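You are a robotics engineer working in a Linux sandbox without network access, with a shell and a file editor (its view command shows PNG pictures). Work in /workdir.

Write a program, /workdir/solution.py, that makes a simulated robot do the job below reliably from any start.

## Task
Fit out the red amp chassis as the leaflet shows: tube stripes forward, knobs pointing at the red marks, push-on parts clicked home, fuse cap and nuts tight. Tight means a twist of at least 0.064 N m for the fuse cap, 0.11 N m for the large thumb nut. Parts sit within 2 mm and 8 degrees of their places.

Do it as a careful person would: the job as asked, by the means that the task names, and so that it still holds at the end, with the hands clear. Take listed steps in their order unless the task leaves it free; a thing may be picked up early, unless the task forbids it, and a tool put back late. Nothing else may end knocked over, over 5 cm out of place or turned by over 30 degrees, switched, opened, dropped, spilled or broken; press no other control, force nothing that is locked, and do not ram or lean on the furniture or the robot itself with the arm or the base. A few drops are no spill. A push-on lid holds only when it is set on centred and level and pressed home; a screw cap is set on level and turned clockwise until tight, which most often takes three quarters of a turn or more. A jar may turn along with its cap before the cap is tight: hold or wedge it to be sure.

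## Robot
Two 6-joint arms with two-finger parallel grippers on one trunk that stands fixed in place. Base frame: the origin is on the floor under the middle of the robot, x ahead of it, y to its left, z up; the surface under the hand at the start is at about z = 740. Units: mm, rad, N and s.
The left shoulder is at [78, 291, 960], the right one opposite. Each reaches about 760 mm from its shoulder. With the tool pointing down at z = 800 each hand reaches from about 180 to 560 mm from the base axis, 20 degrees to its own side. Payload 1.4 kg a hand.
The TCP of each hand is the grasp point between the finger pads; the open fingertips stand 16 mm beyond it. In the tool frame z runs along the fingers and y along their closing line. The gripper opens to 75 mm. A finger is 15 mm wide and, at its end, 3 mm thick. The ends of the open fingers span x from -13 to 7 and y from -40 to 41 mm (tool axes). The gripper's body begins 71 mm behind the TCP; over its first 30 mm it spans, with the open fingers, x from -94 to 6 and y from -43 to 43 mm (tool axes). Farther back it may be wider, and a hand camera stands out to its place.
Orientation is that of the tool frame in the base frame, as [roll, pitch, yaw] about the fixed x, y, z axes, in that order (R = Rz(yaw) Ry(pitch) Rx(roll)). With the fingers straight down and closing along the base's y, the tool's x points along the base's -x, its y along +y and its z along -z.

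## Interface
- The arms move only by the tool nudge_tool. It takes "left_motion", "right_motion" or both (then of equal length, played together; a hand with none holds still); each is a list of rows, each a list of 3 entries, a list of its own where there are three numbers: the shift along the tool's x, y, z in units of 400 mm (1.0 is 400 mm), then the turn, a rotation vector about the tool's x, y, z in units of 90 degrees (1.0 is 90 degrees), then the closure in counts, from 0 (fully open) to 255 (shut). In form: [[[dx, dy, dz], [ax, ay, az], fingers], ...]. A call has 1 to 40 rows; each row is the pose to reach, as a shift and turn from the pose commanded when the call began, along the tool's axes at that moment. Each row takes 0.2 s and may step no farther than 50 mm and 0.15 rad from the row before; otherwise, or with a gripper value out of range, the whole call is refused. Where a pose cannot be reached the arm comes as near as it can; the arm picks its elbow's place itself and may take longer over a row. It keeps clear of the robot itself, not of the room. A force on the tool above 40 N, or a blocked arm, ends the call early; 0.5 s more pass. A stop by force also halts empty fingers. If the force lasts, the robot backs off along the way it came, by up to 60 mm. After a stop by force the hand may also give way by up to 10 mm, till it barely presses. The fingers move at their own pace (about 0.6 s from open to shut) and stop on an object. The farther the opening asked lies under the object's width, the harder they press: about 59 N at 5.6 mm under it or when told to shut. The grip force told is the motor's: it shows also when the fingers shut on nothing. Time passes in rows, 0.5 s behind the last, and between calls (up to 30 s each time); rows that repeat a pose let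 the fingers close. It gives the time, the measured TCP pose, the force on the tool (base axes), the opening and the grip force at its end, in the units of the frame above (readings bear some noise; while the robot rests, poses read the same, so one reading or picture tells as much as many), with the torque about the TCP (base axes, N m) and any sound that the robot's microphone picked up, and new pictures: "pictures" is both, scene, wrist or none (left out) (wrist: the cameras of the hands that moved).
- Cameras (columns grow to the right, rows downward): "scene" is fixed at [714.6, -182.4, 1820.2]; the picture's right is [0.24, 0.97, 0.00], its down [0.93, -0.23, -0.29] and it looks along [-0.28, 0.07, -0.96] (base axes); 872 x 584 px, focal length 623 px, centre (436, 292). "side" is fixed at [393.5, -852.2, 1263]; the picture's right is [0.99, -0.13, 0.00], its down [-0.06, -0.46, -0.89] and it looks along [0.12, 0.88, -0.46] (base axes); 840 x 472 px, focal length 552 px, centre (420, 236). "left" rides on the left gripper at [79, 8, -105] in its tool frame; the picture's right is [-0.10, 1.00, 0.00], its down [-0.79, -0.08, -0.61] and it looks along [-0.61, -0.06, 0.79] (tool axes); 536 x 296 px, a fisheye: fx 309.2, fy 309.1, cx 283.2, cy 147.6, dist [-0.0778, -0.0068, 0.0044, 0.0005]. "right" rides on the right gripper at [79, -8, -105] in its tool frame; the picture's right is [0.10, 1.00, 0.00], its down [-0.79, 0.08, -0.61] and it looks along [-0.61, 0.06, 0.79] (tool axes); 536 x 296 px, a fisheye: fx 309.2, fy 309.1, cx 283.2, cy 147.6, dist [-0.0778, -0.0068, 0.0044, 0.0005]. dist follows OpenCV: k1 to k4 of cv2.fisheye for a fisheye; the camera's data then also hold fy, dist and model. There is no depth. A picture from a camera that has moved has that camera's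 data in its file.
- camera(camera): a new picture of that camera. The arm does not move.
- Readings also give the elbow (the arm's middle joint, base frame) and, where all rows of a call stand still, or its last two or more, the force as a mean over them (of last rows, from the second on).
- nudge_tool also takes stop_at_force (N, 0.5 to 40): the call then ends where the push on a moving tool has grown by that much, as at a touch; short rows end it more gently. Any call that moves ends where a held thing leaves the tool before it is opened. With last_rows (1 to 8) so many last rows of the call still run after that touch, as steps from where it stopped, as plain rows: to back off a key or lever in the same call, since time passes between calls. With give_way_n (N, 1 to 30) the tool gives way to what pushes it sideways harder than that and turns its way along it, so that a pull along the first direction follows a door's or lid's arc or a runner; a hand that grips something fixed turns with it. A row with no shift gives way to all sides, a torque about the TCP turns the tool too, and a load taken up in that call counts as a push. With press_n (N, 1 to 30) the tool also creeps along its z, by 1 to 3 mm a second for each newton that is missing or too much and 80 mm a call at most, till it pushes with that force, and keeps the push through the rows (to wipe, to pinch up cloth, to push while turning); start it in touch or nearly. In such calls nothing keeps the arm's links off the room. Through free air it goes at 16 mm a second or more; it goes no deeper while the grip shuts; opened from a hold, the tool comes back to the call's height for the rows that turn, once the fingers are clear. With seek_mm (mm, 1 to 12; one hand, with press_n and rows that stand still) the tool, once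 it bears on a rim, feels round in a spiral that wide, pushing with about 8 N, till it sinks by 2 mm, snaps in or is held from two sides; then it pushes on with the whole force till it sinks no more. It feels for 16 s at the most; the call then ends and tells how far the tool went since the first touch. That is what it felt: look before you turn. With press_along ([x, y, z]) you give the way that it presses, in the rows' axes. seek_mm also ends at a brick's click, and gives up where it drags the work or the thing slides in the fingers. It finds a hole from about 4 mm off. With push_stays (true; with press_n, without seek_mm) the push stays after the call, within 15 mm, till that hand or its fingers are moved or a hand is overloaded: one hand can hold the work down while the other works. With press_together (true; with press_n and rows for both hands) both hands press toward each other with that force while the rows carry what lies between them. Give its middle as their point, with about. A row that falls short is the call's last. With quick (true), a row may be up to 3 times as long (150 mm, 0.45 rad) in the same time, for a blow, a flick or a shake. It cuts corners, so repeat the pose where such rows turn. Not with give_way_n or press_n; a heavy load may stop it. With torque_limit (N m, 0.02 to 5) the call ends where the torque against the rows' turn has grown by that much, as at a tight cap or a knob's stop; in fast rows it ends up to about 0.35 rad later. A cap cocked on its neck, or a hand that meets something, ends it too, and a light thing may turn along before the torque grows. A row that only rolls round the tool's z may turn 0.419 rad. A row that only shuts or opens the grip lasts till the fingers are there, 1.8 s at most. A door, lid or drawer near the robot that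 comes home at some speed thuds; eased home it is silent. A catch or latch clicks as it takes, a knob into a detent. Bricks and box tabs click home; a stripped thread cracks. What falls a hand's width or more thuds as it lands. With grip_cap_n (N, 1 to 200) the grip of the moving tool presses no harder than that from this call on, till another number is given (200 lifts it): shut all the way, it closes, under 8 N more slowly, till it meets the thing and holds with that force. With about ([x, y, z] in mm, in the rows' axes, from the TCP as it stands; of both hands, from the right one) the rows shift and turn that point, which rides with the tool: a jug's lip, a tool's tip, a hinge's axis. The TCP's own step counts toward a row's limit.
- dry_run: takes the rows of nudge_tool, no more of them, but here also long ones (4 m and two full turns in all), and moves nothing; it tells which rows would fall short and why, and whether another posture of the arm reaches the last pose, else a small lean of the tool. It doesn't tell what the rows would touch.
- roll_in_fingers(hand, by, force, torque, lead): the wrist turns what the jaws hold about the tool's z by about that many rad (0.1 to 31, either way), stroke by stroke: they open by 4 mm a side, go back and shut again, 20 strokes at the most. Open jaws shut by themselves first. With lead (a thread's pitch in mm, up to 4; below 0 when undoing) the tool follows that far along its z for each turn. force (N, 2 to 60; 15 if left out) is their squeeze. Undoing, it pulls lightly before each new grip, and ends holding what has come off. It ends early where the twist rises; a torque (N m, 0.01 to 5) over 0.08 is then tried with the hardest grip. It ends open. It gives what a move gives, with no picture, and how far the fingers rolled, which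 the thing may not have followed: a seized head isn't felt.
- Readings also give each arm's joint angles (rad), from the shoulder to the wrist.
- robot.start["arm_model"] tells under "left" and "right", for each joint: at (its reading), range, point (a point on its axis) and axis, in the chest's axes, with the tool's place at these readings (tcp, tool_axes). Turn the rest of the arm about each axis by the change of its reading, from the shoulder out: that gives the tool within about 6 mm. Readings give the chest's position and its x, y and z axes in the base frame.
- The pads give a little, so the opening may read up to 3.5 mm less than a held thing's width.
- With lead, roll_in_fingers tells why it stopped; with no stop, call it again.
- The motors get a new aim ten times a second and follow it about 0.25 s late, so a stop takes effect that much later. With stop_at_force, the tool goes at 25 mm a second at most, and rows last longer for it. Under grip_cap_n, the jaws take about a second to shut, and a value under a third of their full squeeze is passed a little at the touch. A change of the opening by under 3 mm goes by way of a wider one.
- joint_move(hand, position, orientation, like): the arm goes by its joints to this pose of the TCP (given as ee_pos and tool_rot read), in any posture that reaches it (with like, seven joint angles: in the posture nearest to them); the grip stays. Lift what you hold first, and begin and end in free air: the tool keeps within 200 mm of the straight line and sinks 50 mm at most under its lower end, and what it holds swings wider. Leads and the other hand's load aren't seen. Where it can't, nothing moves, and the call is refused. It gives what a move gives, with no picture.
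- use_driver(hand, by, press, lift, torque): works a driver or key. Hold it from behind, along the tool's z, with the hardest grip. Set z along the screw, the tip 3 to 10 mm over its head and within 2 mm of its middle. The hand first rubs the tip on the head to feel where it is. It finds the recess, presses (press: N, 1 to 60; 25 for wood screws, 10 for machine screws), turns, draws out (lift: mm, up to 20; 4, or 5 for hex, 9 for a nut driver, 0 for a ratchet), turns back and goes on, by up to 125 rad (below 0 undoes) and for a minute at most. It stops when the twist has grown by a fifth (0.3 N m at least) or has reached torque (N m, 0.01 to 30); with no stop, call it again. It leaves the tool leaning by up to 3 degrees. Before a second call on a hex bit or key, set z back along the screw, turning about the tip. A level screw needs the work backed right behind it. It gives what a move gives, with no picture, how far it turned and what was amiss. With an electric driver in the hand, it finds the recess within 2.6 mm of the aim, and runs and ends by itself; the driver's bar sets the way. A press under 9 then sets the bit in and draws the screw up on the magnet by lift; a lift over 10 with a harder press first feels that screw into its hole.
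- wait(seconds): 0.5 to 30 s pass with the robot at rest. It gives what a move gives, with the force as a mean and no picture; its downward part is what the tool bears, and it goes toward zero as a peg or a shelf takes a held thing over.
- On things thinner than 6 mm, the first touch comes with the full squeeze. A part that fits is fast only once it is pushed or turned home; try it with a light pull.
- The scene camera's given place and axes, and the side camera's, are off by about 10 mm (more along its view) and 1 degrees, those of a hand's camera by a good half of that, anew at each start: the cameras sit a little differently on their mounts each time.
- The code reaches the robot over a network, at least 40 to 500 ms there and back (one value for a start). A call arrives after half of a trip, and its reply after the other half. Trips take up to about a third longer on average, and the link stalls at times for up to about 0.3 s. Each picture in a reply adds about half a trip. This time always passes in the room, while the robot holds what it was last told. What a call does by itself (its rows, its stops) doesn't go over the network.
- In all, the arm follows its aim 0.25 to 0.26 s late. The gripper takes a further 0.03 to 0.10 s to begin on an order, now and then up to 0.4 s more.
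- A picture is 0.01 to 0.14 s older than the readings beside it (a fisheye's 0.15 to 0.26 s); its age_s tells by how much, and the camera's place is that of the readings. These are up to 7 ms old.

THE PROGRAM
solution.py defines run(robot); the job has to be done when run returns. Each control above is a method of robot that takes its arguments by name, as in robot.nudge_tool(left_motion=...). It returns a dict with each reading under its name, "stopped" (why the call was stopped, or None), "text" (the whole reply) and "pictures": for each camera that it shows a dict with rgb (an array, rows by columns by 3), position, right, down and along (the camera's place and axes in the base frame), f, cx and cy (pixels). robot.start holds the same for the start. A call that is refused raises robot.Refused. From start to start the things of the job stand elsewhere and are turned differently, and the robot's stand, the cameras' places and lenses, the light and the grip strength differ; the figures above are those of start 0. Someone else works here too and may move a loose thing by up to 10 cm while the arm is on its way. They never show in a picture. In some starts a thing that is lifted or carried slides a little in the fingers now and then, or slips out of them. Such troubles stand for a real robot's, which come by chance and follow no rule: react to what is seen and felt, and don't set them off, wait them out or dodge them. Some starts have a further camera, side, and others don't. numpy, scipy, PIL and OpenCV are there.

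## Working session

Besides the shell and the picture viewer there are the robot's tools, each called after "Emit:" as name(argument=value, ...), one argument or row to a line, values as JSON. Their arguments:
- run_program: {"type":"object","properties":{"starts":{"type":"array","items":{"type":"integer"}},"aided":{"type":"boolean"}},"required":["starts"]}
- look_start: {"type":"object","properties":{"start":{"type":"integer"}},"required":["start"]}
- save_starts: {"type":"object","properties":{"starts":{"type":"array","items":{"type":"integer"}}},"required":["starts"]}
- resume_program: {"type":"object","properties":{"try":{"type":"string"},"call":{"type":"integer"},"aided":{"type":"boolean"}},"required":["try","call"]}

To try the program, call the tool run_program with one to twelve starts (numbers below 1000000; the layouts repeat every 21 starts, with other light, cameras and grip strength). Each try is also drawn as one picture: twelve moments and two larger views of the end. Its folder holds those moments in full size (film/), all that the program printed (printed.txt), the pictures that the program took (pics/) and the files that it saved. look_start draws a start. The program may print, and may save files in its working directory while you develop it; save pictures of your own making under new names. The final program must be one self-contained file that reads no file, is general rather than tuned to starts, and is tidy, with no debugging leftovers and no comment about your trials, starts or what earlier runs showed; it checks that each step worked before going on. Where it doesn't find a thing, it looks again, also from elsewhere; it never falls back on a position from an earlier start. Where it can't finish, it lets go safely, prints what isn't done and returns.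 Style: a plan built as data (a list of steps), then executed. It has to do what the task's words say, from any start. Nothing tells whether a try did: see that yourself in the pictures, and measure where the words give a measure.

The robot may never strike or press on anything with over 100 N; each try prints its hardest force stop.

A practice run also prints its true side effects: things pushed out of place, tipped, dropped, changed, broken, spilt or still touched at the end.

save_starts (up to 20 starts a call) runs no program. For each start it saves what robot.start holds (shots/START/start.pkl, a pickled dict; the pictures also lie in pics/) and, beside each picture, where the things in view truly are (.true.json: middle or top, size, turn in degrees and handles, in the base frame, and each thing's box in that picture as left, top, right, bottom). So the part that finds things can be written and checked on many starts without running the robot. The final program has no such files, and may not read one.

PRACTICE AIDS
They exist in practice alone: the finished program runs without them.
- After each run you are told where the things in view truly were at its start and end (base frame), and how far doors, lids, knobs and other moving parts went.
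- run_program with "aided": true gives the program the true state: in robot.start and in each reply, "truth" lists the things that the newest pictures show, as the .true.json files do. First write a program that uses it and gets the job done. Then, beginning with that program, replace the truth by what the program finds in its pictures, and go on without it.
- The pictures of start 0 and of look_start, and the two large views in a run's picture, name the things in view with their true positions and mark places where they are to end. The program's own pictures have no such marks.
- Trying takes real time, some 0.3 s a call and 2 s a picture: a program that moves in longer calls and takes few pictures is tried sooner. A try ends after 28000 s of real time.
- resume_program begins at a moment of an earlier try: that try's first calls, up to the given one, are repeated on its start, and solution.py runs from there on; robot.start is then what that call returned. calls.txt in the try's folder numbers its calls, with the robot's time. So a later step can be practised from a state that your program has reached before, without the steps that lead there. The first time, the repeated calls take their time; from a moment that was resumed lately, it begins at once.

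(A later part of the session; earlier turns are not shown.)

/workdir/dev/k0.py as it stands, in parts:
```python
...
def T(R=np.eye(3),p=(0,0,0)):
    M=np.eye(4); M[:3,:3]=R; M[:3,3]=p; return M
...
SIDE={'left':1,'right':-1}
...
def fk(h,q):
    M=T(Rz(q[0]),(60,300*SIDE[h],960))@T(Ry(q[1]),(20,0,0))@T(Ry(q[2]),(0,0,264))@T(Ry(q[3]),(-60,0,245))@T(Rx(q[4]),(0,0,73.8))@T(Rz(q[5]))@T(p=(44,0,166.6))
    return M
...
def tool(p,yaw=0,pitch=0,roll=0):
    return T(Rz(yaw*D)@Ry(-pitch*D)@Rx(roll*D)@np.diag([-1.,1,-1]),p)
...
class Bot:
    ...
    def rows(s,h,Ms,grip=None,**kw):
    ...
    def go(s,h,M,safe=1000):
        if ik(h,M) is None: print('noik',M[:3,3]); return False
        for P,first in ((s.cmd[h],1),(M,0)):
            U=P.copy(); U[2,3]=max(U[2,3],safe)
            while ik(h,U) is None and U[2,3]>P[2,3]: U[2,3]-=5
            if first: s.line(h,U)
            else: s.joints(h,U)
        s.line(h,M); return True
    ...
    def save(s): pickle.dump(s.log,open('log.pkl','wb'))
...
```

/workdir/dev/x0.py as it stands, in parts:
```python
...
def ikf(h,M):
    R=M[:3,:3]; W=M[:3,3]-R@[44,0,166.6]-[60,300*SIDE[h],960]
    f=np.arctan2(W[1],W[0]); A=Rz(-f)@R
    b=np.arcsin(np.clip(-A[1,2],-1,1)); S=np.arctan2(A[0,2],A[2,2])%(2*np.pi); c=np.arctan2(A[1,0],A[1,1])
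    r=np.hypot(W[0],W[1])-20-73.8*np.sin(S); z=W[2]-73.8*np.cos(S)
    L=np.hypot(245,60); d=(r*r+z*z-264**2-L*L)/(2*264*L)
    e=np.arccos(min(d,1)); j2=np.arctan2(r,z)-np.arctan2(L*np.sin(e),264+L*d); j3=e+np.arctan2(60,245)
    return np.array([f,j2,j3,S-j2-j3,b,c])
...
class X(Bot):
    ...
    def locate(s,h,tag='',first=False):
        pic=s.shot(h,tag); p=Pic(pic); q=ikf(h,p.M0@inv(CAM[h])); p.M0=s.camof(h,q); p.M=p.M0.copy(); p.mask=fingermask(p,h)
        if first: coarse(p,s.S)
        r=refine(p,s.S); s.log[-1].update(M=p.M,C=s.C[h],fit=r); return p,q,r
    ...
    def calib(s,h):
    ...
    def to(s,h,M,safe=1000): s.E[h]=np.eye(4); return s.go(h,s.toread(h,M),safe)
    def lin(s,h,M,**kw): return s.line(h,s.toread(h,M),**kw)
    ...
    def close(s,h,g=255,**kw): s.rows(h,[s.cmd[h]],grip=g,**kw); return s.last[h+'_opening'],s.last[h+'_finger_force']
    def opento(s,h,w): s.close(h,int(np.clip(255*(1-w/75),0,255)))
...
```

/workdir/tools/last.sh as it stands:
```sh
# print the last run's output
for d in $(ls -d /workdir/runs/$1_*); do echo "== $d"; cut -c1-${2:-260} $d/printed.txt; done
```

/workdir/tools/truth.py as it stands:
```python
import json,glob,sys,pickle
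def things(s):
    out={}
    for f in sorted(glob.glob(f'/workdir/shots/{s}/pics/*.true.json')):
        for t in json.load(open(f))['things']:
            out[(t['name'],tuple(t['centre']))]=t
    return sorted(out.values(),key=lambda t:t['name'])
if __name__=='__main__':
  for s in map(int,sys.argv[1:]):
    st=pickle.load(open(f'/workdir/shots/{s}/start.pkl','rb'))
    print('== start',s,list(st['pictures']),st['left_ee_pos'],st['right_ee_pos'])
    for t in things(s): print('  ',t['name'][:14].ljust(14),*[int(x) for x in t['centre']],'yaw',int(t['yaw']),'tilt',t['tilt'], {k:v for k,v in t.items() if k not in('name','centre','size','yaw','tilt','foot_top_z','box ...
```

Emit:
run_program(
  starts=[0,21,42,63],
  aided=true,
)

```text
start 0: the program ran to its end; ended at 82 s after 65 calls; force stops 0; side effects: amp chassis is still touched; picture: runs/007_start0/film.png
truly, at the start (base frame, mm): amp chassis middle [510.0, -5.0, 841.0], turned -90.0 degrees; ceramic fuse middle [485.0, -240.0, 765.0], turned -90.0 degrees; tube guard middle [343.0, -5.0, 766.0], turned -90.0 degrees; small preamp tube middle [540.0, 230.0, 780.0], turned -90.0 degrees; tube shield middle [373.0, 413.0, 773.0], turned -136.0 degrees; small preamp tube middle [557.0, 378.0, 768.0], turned 174.0 degrees; tube shield middle [321.0, 141.0, 782.0], turned -153.0 degrees; black power tube middle [640.0, -160.0, 755.0], turned 5.0 degrees; black power tube middle [642.0, -270.0, 783.0], turned -94.0 degrees; brown rectifier tube middle [496.0, -358.0, 766.0], turned 144.0 degrees; pointer knob middle [301.0, 226.0, 759.0], turned -169.0 degrees; pointer knob middle [372.0, 313.0, 759.0], turned 98.0 degrees; pointer knob middle [466.0, 348.0, 759.0], turned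 -97.0 degrees; green pilot jewel middle [328.0, -357.0, 758.0], turned 44.0 degrees; fuse cap middle [407.0, -220.0, 760.0], turned 52.0 degrees; large thumb nut middle [290.0, -221.0, 745.0], turned 106.0 degrees
truly, at the end (base frame, mm): amp chassis middle [510.0, -5.0, 841.0], turned -90.0 degrees; ceramic fuse middle [485.0, -240.0, 765.0], turned -90.0 degrees; tube guard middle [343.0, -5.0, 766.0], turned -90.0 degrees; small preamp tube middle [500.0, 133.0, 838.0], turned -89.0 degrees; tube shield middle [373.0, 413.0, 773.0], turned -136.0 degrees; small preamp tube middle [557.0, 378.0, 768.0], turned 174.0 degrees; tube shield middle [321.0, 141.0, 782.0], turned -153.0 degrees; black power tube middle [640.0, -160.0, 755.0], turned 5.0 degrees; black power tube middle [642.0, -270.0, 783.0], turned -94.0 degrees; brown rectifier tube middle [496.0, -358.0, 766.0], turned 144.0 degrees; pointer knob middle [301.0, 226.0, 759.0], turned -169.0 degrees; pointer knob middle [372.0, 313.0, 759.0], turned 98.0 degrees; pointer knob middle [466.0, 348.0, 759.0], turned -97.0 degrees; green pilot jewel middle [328.0, -357.0, 758.0], turned 44.0 degrees; fuse cap middle [407.0, -220.0, 760.0], turned 52.0 degrees; large thumb nut middle [290.0, -221.0, 745.0], turned 106.0 degrees
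picked (19.8, 22.4) [ 0.2  1.4 -2.5]
  5 over (0, 3, 0) tcp [ -9.9 143.8 858.1] part (array([-10., 144., 848.]), -89.0, 1) fit 271
   press t48 [  1.6 139.3 853.1] F [-0.1, 0.2, 10.9] Tz -0.01 o 19.7
  6  after tcp [  1.8 139.4 854.7] part (array([  2., 140., 845.]), -89.0, 3) fit 245
  8 over (0, 2, 0) tcp [-12.9 142.5 855. ] part (array([-13., 143., 845.]), -89.0, 2) fit 268
   press t58 [-12.9 142.2 854. ] F [1.1, 0.0, 9.9] Tz -0.02 o 19.7
  9  after tcp [-12.9 142.4 855.2] part (array([-13., 143., 845.]), -89.0, 3) fit 266
  11 over (0, 1.2, 0) tcp [-10.6 141.4 854.9] part (array([-11., 142., 845.]), -89.0, 2) fit 261
   press t69 [-10.5 140.8 854.1] F [1.5, -1.2, 12.4] Tz 0.02 o 19.7
  12  after tcp [-10.7 141.  854.7] part (array([-11., 141., 845.]), -89.0, 2) fit 265
  14 over (0, 0, 0) tcp [ -9.9 140.6 854.6] part (array([-11., 141., 845.]), -89.0, 1) fit 261
   press t80 [ -9.1 137.6 846.4] F [1.5, 0.3, 12.1] Tz -0.07 o 19.7 heard: snap
  15  after tcp [ -9.5 137.9 847. ] part (array([-10., 138., 838.]), -89.0, 0) fit 251
open t81 [-18.  141.  825.8] F [2.0, -0.5, 4.5] Tz -0.03 o 49.3
  16 end tcp [-18.  140.9 824.7] part (array([-10., 138., 838.]), -89.0, 0) fit 243

start 21: the program ran to its end; ended at 52 s after 33 calls; force stops 0; side effects: none; picture: runs/007_start21/film.png
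truly, at the start (base frame, mm): amp chassis middle [510.0, -5.0, 841.0], turned -90.0 degrees; ceramic fuse middle [485.0, -240.0, 765.0], turned -90.0 degrees; tube guard middle [343.0, -5.0, 766.0], turned -90.0 degrees; small preamp tube middle [540.0, 230.0, 780.0], turned -90.0 degrees; tube shield middle [373.0, 413.0, 773.0], turned -136.0 degrees; small preamp tube middle [557.0, 378.0, 768.0], turned 174.0 degrees; tube shield middle [321.0, 141.0, 782.0], turned -153.0 degrees; black power tube middle [640.0, -160.0, 755.0], turned 5.0 degrees; black power tube middle [642.0, -270.0, 783.0], turned -94.0 degrees; brown rectifier tube middle [496.0, -358.0, 766.0], turned 144.0 degrees; pointer knob middle [301.0, 226.0, 759.0], turned -169.0 degrees; pointer knob middle [372.0, 313.0, 759.0], turned 98.0 degrees; pointer knob middle [466.0, 348.0, 759.0], turned -97.0 degrees; green pilot jewel middle [328.0, -357.0, 758.0], turned 44.0 degrees; fuse cap middle [407.0, -220.0, 760.0], turned 52.0 degrees; large thumb nut middle [290.0, -221.0, 745.0], turned 106.0 degrees
truly, at the end (base frame, mm): amp chassis middle [510.0, -5.0, 841.0], turned -90.0 degrees; ceramic fuse middle [485.0, -240.0, 765.0], turned -90.0 degrees; tube guard middle [343.0, -5.0, 766.0], turned -90.0 degrees; small preamp tube middle [501.0, 133.0, 838.0], turned -108.0 degrees; tube shield middle [373.0, 413.0, 773.0], turned -136.0 degrees; small preamp tube middle [557.0, 378.0, 768.0], turned 174.0 degrees; tube shield middle [321.0, 141.0, 782.0], turned -153.0 degrees; black power tube middle [640.0, -160.0, 755.0], turned 5.0 degrees; black power tube middle [642.0, -270.0, 783.0], turned -94.0 degrees; brown rectifier tube middle [496.0, -358.0, 766.0], turned 144.0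 degrees; pointer knob middle [301.0, 226.0, 759.0], turned -169.0 degrees; pointer knob middle [372.0, 313.0, 759.0], turned 98.0 degrees; pointer knob middle [466.0, 348.0, 759.0], turned -97.0 degrees; green pilot jewel middle [328.0, -357.0, 758.0], turned 44.0 degrees; fuse cap middle [407.0, -220.0, 760.0], turned 52.0 degrees; large thumb nut middle [290.0, -221.0, 745.0], turned 106.0 degrees
picked (19.4, 22.1) [ 0.   1.9 -2.1]
  5 over (0, 0, -30) tcp [ -9.4 139.9 858.3] part (array([ -9., 140., 848.]), -118.0, 1) fit 271
   press t50 [ -9.1 138.2 846.6] F [-0.5, 0.0, 10.2] Tz 0.0 o 19.5
  6  after tcp [ -9.5 137.8 848.2] part (array([-10., 138., 838.]), -118.0, 0) fit 243
open t51 [-11.6 138.9 826.4] F [-1.4, 0.6, 0.4] Tz 0.02 o 51.1
  7 end tcp [-11.4 139.8 825.5] part (array([ -9., 138., 838.]), -108.0, 0) fit 174

start 42: the program ran to its end; ended at 53 s after 36 calls; force stops 0; side effects: none; picture: runs/007_start42/film.png
truly, at the start (base frame, mm): amp chassis middle [510.0, -5.0, 841.0], turned -90.0 degrees; ceramic fuse middle [485.0, -240.0, 765.0], turned -90.0 degrees; tube guard middle [343.0, -5.0, 766.0], turned -90.0 degrees; small preamp tube middle [540.0, 230.0, 780.0], turned -90.0 degrees; tube shield middle [374.0, 413.0, 773.0], turned -136.0 degrees; small preamp tube middle [557.0, 378.0, 768.0], turned 174.0 degrees; tube shield middle [321.0, 141.0, 782.0], turned -153.0 degrees; black power tube middle [640.0, -161.0, 755.0], turned 5.0 degrees; black power tube middle [642.0, -270.0, 783.0], turned -94.0 degrees; brown rectifier tube middle [496.0, -358.0, 766.0], turned 144.0 degrees; pointer knob middle [301.0, 226.0, 759.0], turned -169.0 degrees; pointer knob middle [372.0, 313.0, 759.0], turned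 98.0 degrees; pointer knob middle [466.0, 348.0, 759.0], turned -97.0 degrees; green pilot jewel middle [328.0, -357.0, 758.0], turned 44.0 degrees; fuse cap middle [407.0, -220.0, 760.0], turned 52.0 degrees; large thumb nut middle [290.0, -221.0, 745.0], turned 106.0 degrees
truly, at the end (base frame, mm): amp chassis middle [510.0, -5.0, 841.0], turned -90.0 degrees; ceramic fuse middle [485.0, -240.0, 765.0], turned -90.0 degrees; tube guard middle [343.0, -5.0, 766.0], turned -90.0 degrees; small preamp tube middle [540.0, 230.0, 780.0], turned -90.0 degrees; tube shield middle [374.0, 413.0, 773.0], turned -136.0 degrees; small preamp tube middle [557.0, 378.0, 768.0], turned 174.0 degrees; tube shield middle [321.0, 141.0, 782.0], turned -153.0 degrees; black power tube middle [640.0, -161.0, 755.0], turned 5.0 degrees; black power tube middle [568.0, -43.0, 820.0], turned 95.0 degrees; brown rectifier tube middle [496.0, -358.0, 766.0], turned 144.0 degrees; pointer knob middle [301.0, 226.0, 759.0], turned -169.0 degrees; pointer knob middle [372.0, 313.0, 759.0], turned 98.0 degrees; pointer knob middle [466.0, 348.0, 759.0], turned -97.0 degrees; green pilot jewel middle [328.0, -357.0, 758.0], turned 44.0 degrees; fuse cap middle [407.0, -220.0, 760.0], turned 52.0 degrees; large thumb nut middle [290.0, -221.0, 745.0], turned 106.0 degrees
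picked (27.9, 20.9) [0.8 1.  3.1]
  5 over (0, 4, 4) tcp [-10.6 -41.  885.8] part (array([-10., -41., 869.]), -90.0, 0) fit 245
   press t51 [  3.2 -33.  865.2] F [1.3, 1.1, 6.3] Tz 0.0 o 27.9
  6  after tcp [  3.3 -33.1 866.1] part (array([  6., -33., 850.]), -90.0, 4) fit 206
open t53 [ -4.1 -38.  851.8] F [-1.2, -1.8, 2.0] Tz 0.0 o 50.1
  7 end tcp [ -4.  -37.9 851.4] part (array([ 58., -38., 820.]), 95.0, 92) fit 248

start 63: the program ran to its end; ended at 51 s after 36 calls; force stops 0; side effects: none; picture: runs/007_start63/film.png
truly, at the start (base frame, mm): amp chassis middle [510.0, -5.0, 841.0], turned -90.0 degrees; ceramic fuse middle [485.0, -240.0, 765.0], turned -90.0 degrees; tube guard middle [343.0, -5.0, 766.0], turned -90.0 degrees; small preamp tube middle [540.0, 230.0, 780.0], turned -90.0 degrees; tube shield middle [374.0, 413.0, 773.0], turned -136.0 degrees; small preamp tube middle [557.0, 378.0, 768.0], turned 174.0 degrees; tube shield middle [321.0, 141.0, 782.0], turned -153.0 degrees; black power tube middle [640.0, -161.0, 755.0], turned 5.0 degrees; black power tube middle [642.0, -270.0, 783.0], turned -94.0 degrees; brown rectifier tube middle [496.0, -358.0, 766.0], turned 144.0 degrees; pointer knob middle [301.0, 226.0, 759.0], turned -169.0 degrees; pointer knob middle [372.0, 313.0, 759.0], turned 98.0 degrees; pointer knob middle [466.0, 348.0, 759.0], turned -97.0 degrees; green pilot jewel middle [328.0, -357.0, 758.0], turned 44.0 degrees; fuse cap middle [407.0, -220.0, 760.0], turned 52.0 degrees; large thumb nut middle [290.0, -221.0, 745.0], turned 106.0 degrees
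truly, at the end (base frame, mm): amp chassis middle [510.0, -5.0, 841.0], turned -90.0 degrees; ceramic fuse middle [485.0, -240.0, 765.0], turned -90.0 degrees; tube guard middle [343.0, -5.0, 766.0], turned -90.0 degrees; small preamp tube middle [540.0, 230.0, 780.0], turned -90.0 degrees; tube shield middle [374.0, 413.0, 773.0], turned -136.0 degrees; small preamp tube middle [557.0, 378.0, 768.0], turned 174.0 degrees; tube shield middle [321.0, 141.0, 782.0], turned -153.0 degrees; black power tube middle [640.0, -161.0, 755.0], turned 5.0 degrees; black power tube middle [534.0, 1.0, 820.0], turned -4.0 degrees; brown rectifier tube middle [496.0, -358.0, 766.0], turned 144.0 degrees; pointer knob middle [301.0, 226.0, 759.0], turned -169.0 degrees; pointer knob middle [372.0, 313.0, 759.0], turned 98.0 degrees; pointer knob middle [466.0, 348.0, 759.0], turned -97.0 degrees; green pilot jewel middle [328.0, -357.0, 758.0], turned 44.0 degrees; fuse cap middle [407.0, -220.0, 760.0], turned 52.0 degrees; large thumb nut middle [290.0, -221.0, 745.0], turned 106.0 degrees
picked (27.8, 22.0) [-0.6  0.  -1. ]
  5 over (0, 0, 34) tcp [-10.7 -45.8 882.7] part (array([ -9., -44., 870.]), -60.0, 1) fit 240
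   press t49 [  3.6 -37.8 861.1] F [0.0, 0.3, 6.2] Tz -0.01 o 27.9
  6  after tcp [  3.5 -38.  862.4] part (array([  6., -36., 850.]), -60.0, 4) fit 223
open t50 [ -2.1 -41.  847.7] F [0.5, 0.8, 0.3] Tz 0.0 o 49.7
  7 end tcp [ -2.  -41.3 847.1] part (array([ 24.,   6., 820.]), -4.0, 92) fit 227
```

```bash
cd /workdir/dev
cat > ../solution.py <<'E'
import sys; sys.path.insert(0,'/workdir/dev')
from x0 import *
def run(robot):
    b=X(robot); R=[]; rng=np.random.default_rng(0)
    def rec(h,tag): R.append(dict(h=h,tag=tag,cmd=b.cmd[h].copy(),r={k:v for k,v in b.last.items() if k!='pictures'},n=len(b.log)))
    try:
      for h in ('right','left'):
        o='right' if h=='left' else 'left'; k=SIDE[h]
        b.go(o,tool((250,SIDE[o]*420,1000))); b.calib(h)
        M=tool(b.c+[-60,k*100,950],-k*20,20); b.to(h,M); q=ikf(h,b.cmd[h])
        for a in list(range(0,10))+list(range(10,-10,-1))+list(range(-10,1)):
            b.rows(h,[fk(h,q+a*.1*D*np.array([1,1,-1,2,2,2]))]); rec(h,'tri')
        v=np.array([1,1,-1.3,1.5,2,3])*D
        for name,seq in (('none',[0]),('a',[.6,-.5,.4,-.3,.23,-.16,.1,-.06,0]),('b',[.6,.6,-.45,-.45,.33,.33,-.24,-.24,.17,.17,-.1,-.1,0]),('c',[1.2,-1,.85,-.7,.58,-.47,.37,-.28,.2,-.13,.07,0])):
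            for i in range(5):
                q1=q+rng.normal(0,.5,6)*D
                b.rows(h,[fk(h,q1+v*a) for a in seq]); b.locate(h,name); rec(h,name)
        b.close(h)
        for yaw,pitch in((0,0),(-k*40,35)):
            M=tool(b.c+[-118,k*(95 if pitch==0 else 0),807+18],yaw,pitch) if 0 else tool(b.c+[-72,k*150 if k>0 else -45,807+18],yaw*.3,pitch)
            b.to(h,M,950); rec(h,'pre')
            for d in ([0,0,-4],[0,0,-8],[0,0,-14],[0,0,-22],[0,0,-30],[-6,0,-30],[0,6,-30],[0,-6,-30],[0,0,-14],[0,0,0]):
                b.lin(h,T(p=d)@M); rec(h,'push')
            for w in([.06,0,0],[-.06,0,0],[0,0,.1],[0,0,-.1],[0,.06,0],[0,-.06,0]):
                b.lin(h,T(p=[0,0,-24])@M@T(Rot.from_rotvec(w).as_matrix())); rec(h,'push')
            b.lin(h,M)
        b.opento(h,75); b.go(h,tool((300,k*200,1000)))
    finally: b.save(); pickle.dump(R,open('R.pkl','wb'))
E
python3 mock.py 0 2>&1 | tail -5; python3 mock.py 4 | tail -3
```

```text
(no output)
```

Emit:
run_program(
  starts=[4,6,13],
  aided=true,
)

```text
start 4: the program ran to its end; ended at 295 s after 280 calls; force stops 8, the hardest at 40 N; side effects: none; picture: runs/008_start4/film.png
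truly, at the start (base frame, mm): amp chassis middle [410.0, 45.0, 841.0], turned -90.0 degrees; ceramic fuse middle [385.0, -190.0, 765.0], turned -90.0 degrees; tube guard middle [243.0, 45.0, 766.0], turned -90.0 degrees; small preamp tube middle [446.0, 308.0, 777.0], turned -178.0 degrees; tube shield middle [447.0, 448.0, 773.0], turned 92.0 degrees; small preamp tube middle [456.0, 389.0, 777.0], turned -156.0 degrees; tube shield middle [317.0, 446.0, 773.0], turned -153.0 degrees; black power tube middle [460.0, -190.0, 794.0], turned -90.0 degrees; black power tube middle [460.0, -265.0, 794.0], turned -90.0 degrees; brown rectifier tube middle [396.0, -310.0, 766.0], turned 125.0 degrees; pointer knob middle [217.0, 275.0, 759.0], turned -125.0 degrees; pointer knob middle [320.0, 335.0, 759.0], turned -126.0 degrees; pointer knob middle [236.0, 352.0, 759.0], turned 127.0 degrees; green pilot jewel middle [548.0, -157.0, 749.0], turned -13.0 degrees; fuse cap middle [331.0, -246.0, 760.0], turned -84.0 degrees; large thumb nut middle [210.0, -101.0, 754.0], turned 149.0 degrees
truly, at the end (base frame, mm): amp chassis middle [397.0, 40.0, 841.0], turned -92.0 degrees; ceramic fuse middle [385.0, -190.0, 765.0], turned -90.0 degrees; tube guard middle [243.0, 45.0, 766.0], turned -90.0 degrees; small preamp tube middle [446.0, 308.0, 777.0], turned -178.0 degrees; tube shield middle [447.0, 448.0, 773.0], turned 92.0 degrees; small preamp tube middle [456.0, 389.0, 777.0], turned -157.0 degrees; tube shield middle [317.0, 446.0, 773.0], turned -153.0 degrees; black power tube middle [460.0, -190.0, 794.0], turned -90.0 degrees; black power tube middle [460.0, -265.0, 794.0], turned -90.0 degrees; brown rectifier tube middle [396.0, -310.0, 766.0], turned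 125.0 degrees; pointer knob middle [216.0, 275.0, 759.0], turned -125.0 degrees; pointer knob middle [319.0, 334.0, 759.0], turned -126.0 degrees; pointer knob middle [236.0, 351.0, 759.0], turned 127.0 degrees; green pilot jewel middle [548.0, -157.0, 749.0], turned -13.0 degrees; fuse cap middle [331.0, -246.0, 760.0], turned -84.0 degrees; large thumb nut middle [209.0, -101.0, 754.0], turned 149.0 degrees
STOP stopped in row 1 (left hand): the force on the tool passed its limit at 40 N (the readings are from after the stop); the commanded pose is now the measured one
STOP stopped in row 1 (left hand): the force on the tool passed its limit at 40 N (the readings are from after the stop); the commanded pose is now the measured one
STOP stopped in row 1 (left hand): the force on the tool passed its limit at 40 N (the readings are from after the stop); the commanded pose is now the measured one
STOP stopped in row 1 (left hand): the force on the tool passed its limit at 40 N (the readings are from after the stop); the commanded pose is now the measured one
STOP stopped in row 1 (left hand): the force on the tool passed its limit at 40 N (the readings are from after the stop); the commanded pose is now the measured one
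STOP stopped in row 1 (left hand): the force on the tool passed its limit at 40 N (the readings are from after the stop); the commanded pose is now the measured one
STOP stopped in row 2 (left hand): the force on the tool passed its limit at 40 N (the readings are from after the stop); the commanded pose is now the measured one
STOP stopped in row 1 (left hand): the force on the tool passed its limit at 40 N (the readings are from after the stop); the commanded pose is now the measured one

start 6: the program ran to its end; ended at 350 s after 280 calls; force stops 1, the hardest at 40 N; side effects: none; picture: runs/008_start6/film.png
truly, at the start (base frame, mm): amp chassis middle [460.0, -55.0, 841.0], turned -90.0 degrees; ceramic fuse middle [435.0, -290.0, 765.0], turned -90.0 degrees; tube guard middle [293.0, -55.0, 766.0], turned -90.0 degrees; small preamp tube middle [485.0, 218.0, 777.0], turned 10.0 degrees; tube shield middle [540.0, 213.0, 782.0], turned -27.0 degrees; small preamp tube middle [485.0, 347.0, 768.0], turned 113.0 degrees; tube shield middle [431.0, 349.0, 773.0], turned 16.0 degrees; black power tube middle [544.0, -282.0, 792.0], turned -25.0 degrees; black power tube middle [562.0, -338.0, 792.0], turned -6.0 degrees; brown rectifier tube middle [415.0, -404.0, 767.0], turned -102.0 degrees; pointer knob middle [350.0, 168.0, 759.0], turned -111.0 degrees; pointer knob middle [295.0, 208.0, 759.0], turned 154.0 degrees; pointer knob middle [317.0, 350.0, 750.0], turned 31.0 degrees; green pilot jewel middle [287.0, -350.0, 758.0], turned -54.0 degrees; fuse cap middle [391.0, -263.0, 760.0], turned -117.0 degrees; large thumb nut middle [265.0, -244.0, 754.0], turned 37.0 degrees
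truly, at the end (base frame, mm): amp chassis middle [437.0, -62.0, 841.0], turned -92.0 degrees; ceramic fuse middle [434.0, -290.0, 765.0], turned -90.0 degrees; tube guard middle [292.0, -55.0, 766.0], turned -90.0 degrees; small preamp tube middle [484.0, 218.0, 777.0], turned 10.0 degrees; tube shield middle [539.0, 213.0, 782.0], turned -27.0 degrees; small preamp tube middle [485.0, 347.0, 768.0], turned 113.0 degrees; tube shield middle [431.0, 349.0, 773.0], turned 16.0 degrees; black power tube middle [543.0, -282.0, 792.0], turned -25.0 degrees; black power tube middle [561.0, -338.0, 792.0], turned -6.0 degrees; brown rectifier tube middle [414.0, -405.0, 767.0], turned -102.0 degrees; pointer knob middle [349.0, 168.0, 759.0], turned -112.0 degrees; pointer knob middle [294.0, 208.0, 759.0], turned 154.0 degrees; pointer knob middle [317.0, 350.0, 750.0], turned 31.0 degrees; green pilot jewel middle [286.0, -351.0, 758.0], turned -54.0 degrees; fuse cap middle [390.0, -263.0, 760.0], turned -117.0 degrees; large thumb nut middle [264.0, -244.0, 754.0], turned 37.0 degrees
STOP stopped in row 4 (right hand): the force on the tool passed its limit at 40 N (the readings are from after the stop); the commanded pose is now the measured one

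start 13: the program ran to its end; ended at 370 s after 280 calls; force stops 6, the hardest at 40 N; side effects: none; picture: runs/008_start13/film.png
truly, at the start (base frame, mm): amp chassis middle [460.0, 95.0, 841.0], turned -90.0 degrees; ceramic fuse middle [435.0, -140.0, 765.0], turned -90.0 degrees; tube guard middle [293.0, 95.0, 766.0], turned -90.0 degrees; small preamp tube middle [490.0, 330.0, 780.0], turned -90.0 degrees; tube shield middle [556.0, 363.0, 782.0], turned 24.0 degrees; small preamp tube middle [508.0, 415.0, 777.0], turned -150.0 degrees; tube shield middle [610.0, 179.0, 773.0], turned -161.0 degrees; black power tube middle [643.0, -162.0, 755.0], turned -167.0 degrees; black power tube middle [498.0, -292.0, 760.0], turned 174.0 degrees; brown rectifier tube middle [372.0, -366.0, 758.0], turned -130.0 degrees; pointer knob middle [217.0, 276.0, 749.0], turned 138.0 degrees; pointer knob middle [322.0, 332.0, 759.0], turned 161.0 degrees; pointer knob middle [272.0, 366.0, 759.0], turned -14.0 degrees; green pilot jewel middle [260.0, -189.0, 758.0], turned 101.0 degrees; fuse cap middle [342.0, -115.0, 760.0], turned -132.0 degrees; large thumb nut middle [294.0, -126.0, 754.0], turned 27.0 degrees
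truly, at the end (base frame, mm): amp chassis middle [434.0, 85.0, 841.0], turned -92.0 degrees; ceramic fuse middle [435.0, -140.0, 765.0], turned -90.0 degrees; tube guard middle [293.0, 95.0, 766.0], turned -90.0 degrees; small preamp tube middle [490.0, 330.0, 780.0], turned -90.0 degrees; tube shield middle [556.0, 363.0, 782.0], turned 24.0 degrees; small preamp tube middle [508.0, 415.0, 777.0], turned -150.0 degrees; tube shield middle [610.0, 179.0, 773.0], turned -161.0 degrees; black power tube middle [643.0, -162.0, 755.0], turned -167.0 degrees; black power tube middle [498.0, -292.0, 760.0], turned 174.0 degrees; brown rectifier tube middle [372.0, -366.0, 758.0], turned -130.0 degrees; pointer knob middle [217.0, 276.0, 749.0], turned 138.0 degrees; pointer knob middle [322.0, 332.0, 759.0], turned 161.0 degrees; pointer knob middle [272.0, 366.0, 759.0], turned -14.0 degrees; green pilot jewel middle [260.0, -189.0, 758.0], turned 101.0 degrees; fuse cap middle [342.0, -115.0, 760.0], turned -132.0 degrees; large thumb nut middle [294.0, -126.0, 754.0], turned 27.0 degrees
STOP stopped in row 5 (right hand): the force on the tool passed its limit at 40 N (the readings are from after the stop); the commanded pose is now the measured one
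STOP stopped in row 1 (left hand): the force on the tool passed its limit at 40 N (the readings are from after the stop); the commanded pose is now the measured one
STOP stopped in row 1 (left hand): the force on the tool passed its limit at 40 N (the readings are from after the stop); the commanded pose is now the measured one
STOP stopped in row 1 (left hand): the force on the tool passed its limit at 40 N (the readings are from after the stop); the commanded pose is now the measured one
STOP stopped in row 1 (left hand): the force on the tool passed its limit at 40 N (the readings are from after the stop); the commanded pose is now the measured one
STOP stopped in row 1 (left hand): the force on the tool passed its limit at 40 N (the readings are from after the stop); the commanded pose is now the measured one
```

```bash
cd /workdir; ls; ls dev; ls runs; wc -l dev/*.py
```

```text
dev
pics
runs
shots
solution.py
start0
tools
v
__pycache__
an1.py
an2.py
an3.py
ba1.py
ba2.py
ba3.py
e0.py
g0.py
k0.py
m0.py
mock.py
x0.py
003_start0
004_start0
005_start0
005_start4
005_start6
006_start0
006_start21
006_start42
006_start63
007_start0
007_start21
007_start42
007_start63
008_start13
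008_start4
008_start6
   11 dev/an1.py
   28 dev/an2.py
   13 dev/an3.py
   19 dev/ba1.py
   51 dev/ba2.py
   58 dev/ba3.py
   69 dev/e0.py
   26 dev/g0.py
   74 dev/k0.py
   28 dev/m0.py
   28 dev/mock.py
   65 dev/x0.py
  470 total
```

```bash
cd /workdir; cat dev/k0.py dev/g0.py
```

```text
import numpy as np, pickle, time
from scipy.spatial.transform import Rotation as Rot
def Rx(a): c,s=np.cos(a),np.sin(a); return np.array([[1,0,0],[0,c,-s],[0,s,c]])
def Ry(a): c,s=np.cos(a),np.sin(a); return np.array([[c,0,s],[0,1,0],[-s,0,c]])
def Rz(a): c,s=np.cos(a),np.sin(a); return np.array([[c,-s,0],[s,c,0],[0,0,1]])
def T(R=np.eye(3),p=(0,0,0)):
    M=np.eye(4); M[:3,:3]=R; M[:3,3]=p; return M
inv=np.linalg.inv
D=np.pi/180
SIDE={'left':1,'right':-1}
LO=np.array([-2.58,-1.53,0.04,-1.53,-1.53,-2.05]); HI=np.array([2.58,2.05,3.05,1.53,1.53,2.05])
def canon(h,j):
    s=-SIDE[h]; return np.array([s*j[0],j[1],j[3],j[4],s*(j[5]-np.pi/2),s*j[6]])
def fk(h,q):
    M=T(Rz(q[0]),(60,300*SIDE[h],960))@T(Ry(q[1]),(20,0,0))@T(Ry(q[2]),(0,0,264))@T(Ry(q[3]),(-60,0,245))@T(Rx(q[4]),(0,0,73.8))@T(Rz(q[5]))@T(p=(44,0,166.6))
    return M
def ik(h,M):
    R=M[:3,:3]; W=M[:3,3]-R@[44,0,166.6]-[60,300*SIDE[h],960]
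    f=np.arctan2(W[1],W[0]); A=Rz(-f)@R
    b=np.arcsin(np.clip(-A[1,2],-1,1)); S=np.arctan2(A[0,2],A[2,2])%(2*np.pi); c=np.arctan2(A[1,0],A[1,1])
    r=np.hypot(W[0],W[1])-20-73.8*np.sin(S); z=W[2]-73.8*np.cos(S)
    L=np.hypot(245,60); d=(r*r+z*z-264**2-L*L)/(2*264*L)
    if abs(d)>0.995: return None
    e=np.arccos(d); j2=np.arctan2(r,z)-np.arctan2(L*np.sin(e),264+L*d); j3=e+np.arctan2(60,245)
    q=np.array([f,j2,j3,S-j2-j3,b,c])
    return q if np.all(q>LO) and np.all(q<HI) else None
def tool(p,yaw=0,pitch=0,roll=0):
    return T(Rz(yaw*D)@Ry(-pitch*D)@Rx(roll*D)@np.diag([-1.,1,-1]),p)
CAM={h:T(np.array([[-0.10*s,1,0],[-0.79,-0.08*s,-0.61],[-0.61,-0.06*s,0.79]]).T,(79,8*s,-105)) for h,s in SIDE.items()}
for h in CAM:
    u,_,v=np.linalg.svd(CAM[h][:3,:3]); CAM[h][:3,:3]=u@v
class Bot:
    def __init__(s,robot):
        s.r=robot; s.last=robot.start; s.grip={h:int(round(255*(1-min(75,s.last[h+'_opening'])/75))) for h in SIDE}; s.log=[]; s.cmd={h:s.pose(h) for h in SIDE}
    def pose(s,h): return T(Rot.from_euler('xyz',s.last[h+'_tool_rot']).as_matrix(),s.last[h+'_ee_pos'])
    def q(s,h): return canon(h,s.last[h+'_joint angles'])
    def rows(s,h,Ms,grip=None,**kw):
        if grip is not None: s.grip[h]=grip
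        for i in range(0,len(Ms),40):
            C=inv(s.cmd[h]); rows=[]
            for M in Ms[i:i+40]:
                E=C@M; rows.append([(E[:3,3]/400).tolist(),(Rot.from_matrix(E[:3,:3]).as_rotvec()/(np.pi/2)).tolist(),int(s.grip[h])])
            s.last=s.r.nudge_tool(**{h+'_motion':rows},pictures='none',**kw); s.cmd[h]=Ms[i:i+40][-1]
            if s.last['stopped']: print('STOP',s.last['stopped']); s.cmd[h]=s.pose(h); break
        return s.last
    def joints(s,h,M,**kw):
        q0=ik(h,s.cmd[h]); q1=ik(h,M)
        if q0 is None: q0=s.q(h)
        if q1 is None: print('noik',M[:3,3]); return False
        for n in range(1,200):
            Ms=[s.cmd[h]]+[fk(h,q0+(q1-q0)*k/n) for k in range(1,n+1)]
            if all(np.linalg.norm((inv(a)@b)[:3,3])<45 and Rot.from_matrix((inv(a)@b)[:3,:3]).magnitude()<0.14 for a,b in zip(Ms,Ms[1:])): break
        s.rows(h,Ms[1:],**kw); return True
    def line(s,h,M,step=40,**kw):
        A=s.cmd[h]; E=inv(A)@M; w=Rot.from_matrix(E[:3,:3]).as_rotvec()
        n=int(max(np.linalg.norm(E[:3,3])/step,np.linalg.norm(w)/0.13))+1
        return s.rows(h,[A@T(Rot.from_rotvec(w*k/n).as_matrix(),E[:3,3]*k/n) for k in range(1,n+1)],**kw)
    def go(s,h,M,safe=1000):
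        if ik(h,M) is None: print('noik',M[:3,3]); return False
        for P,first in ((s.cmd[h],1),(M,0)):
            U=P.copy(); U[2,3]=max(U[2,3],safe)
            while ik(h,U) is None and U[2,3]>P[2,3]: U[2,3]-=5
            if first: s.line(h,U)
            else: s.joints(h,U)
        s.line(h,M); return True
    def shot(s,c,tag=''):
        r=s.r.camera(camera=c); p=r['pictures'][c]
        s.log.append(dict(cam=c,tag=tag,pic=p,read={k:v for k,v in s.last.items() if k not in('pictures','text')},truth=r.get('truth'),cmd=dict(s.cmd)))
        return p
    def save(s): pickle.dump(s.log,open('log.pkl','wb'))
def view(h,target,dist,yaw,pitch):
    M=tool((0,0,0),yaw,pitch); C=M@CAM[h]
    M[:3,3]=np.array(target)-C[:3,3]-C[:3,2]*dist+C[:3,1]*dist*0.12
    return M
from k0 import *
import cv2
class Pic:
    def __init__(s,p):
        s.rgb=p['rgb']; R=np.array([p['right'],p['down'],p['along']],float).T; u,_,v=np.linalg.svd(R)
        s.M=T(u@v,p['position']); s.M0=s.M.copy(); s.f=p['f']; s.c=np.array([p['cx'],p['cy']]); s.k=p.get('dist')
    def px(s,P,M=None):
        M=s.M if M is None else M
        return s.cpx((np.asarray(P,float)-M[:3,3])@M[:3,:3])
    def cpx(s,X):
        if s.k is None: return X[...,:2]/X[...,2:]*s.f+s.c
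        r=np.hypot(X[...,0],X[...,1])+1e-9; t=np.arctan2(r,X[...,2]); t2=np.minimum(t*t,2.5); k=s.k
        return X[...,:2]*(s.f*t*(1+t2*(k[0]+t2*(k[1]+t2*(k[2]+t2*k[3]))))/r)[...,None]+s.c
    def cray(s,uv):
        x=(np.asarray(uv,float)-s.c)/s.f
        if s.k is None: d=np.concatenate([x,np.ones_like(x[...,:1])],-1); return d/np.linalg.norm(d,axis=-1,keepdims=True)
        r=np.linalg.norm(x,axis=-1)+1e-12; t=r.copy(); k=s.k
        for _ in range(8): t2=t*t; t=r/(1+t2*(k[0]+t2*(k[1]+t2*(k[2]+t2*k[3]))))
        return np.concatenate([x*(np.sin(t)/r)[...,None],np.cos(t)[...,None]],-1)
    def ray(s,uv): return s.cray(uv)@s.M[:3,:3].T
    def hit(s,uv,z):
        d=s.ray(uv); return s.M[:3,3]+d*((z-s.M[2,3])/d[...,2:])
    def ortho(s,x0,x1,y0,y1,z,res):
        X,Y=np.meshgrid(np.arange(x1,x0,-res),np.arange(y1,y0,-res),indexing='ij')
        uv=s.px(np.stack([X,Y,np.full_like(X,z,dtype=float)],-1)).astype(np.float32)
        return cv2.remap(s.rgb,uv[...,0],uv[...,1],cv2.INTER_CUBIC)
```

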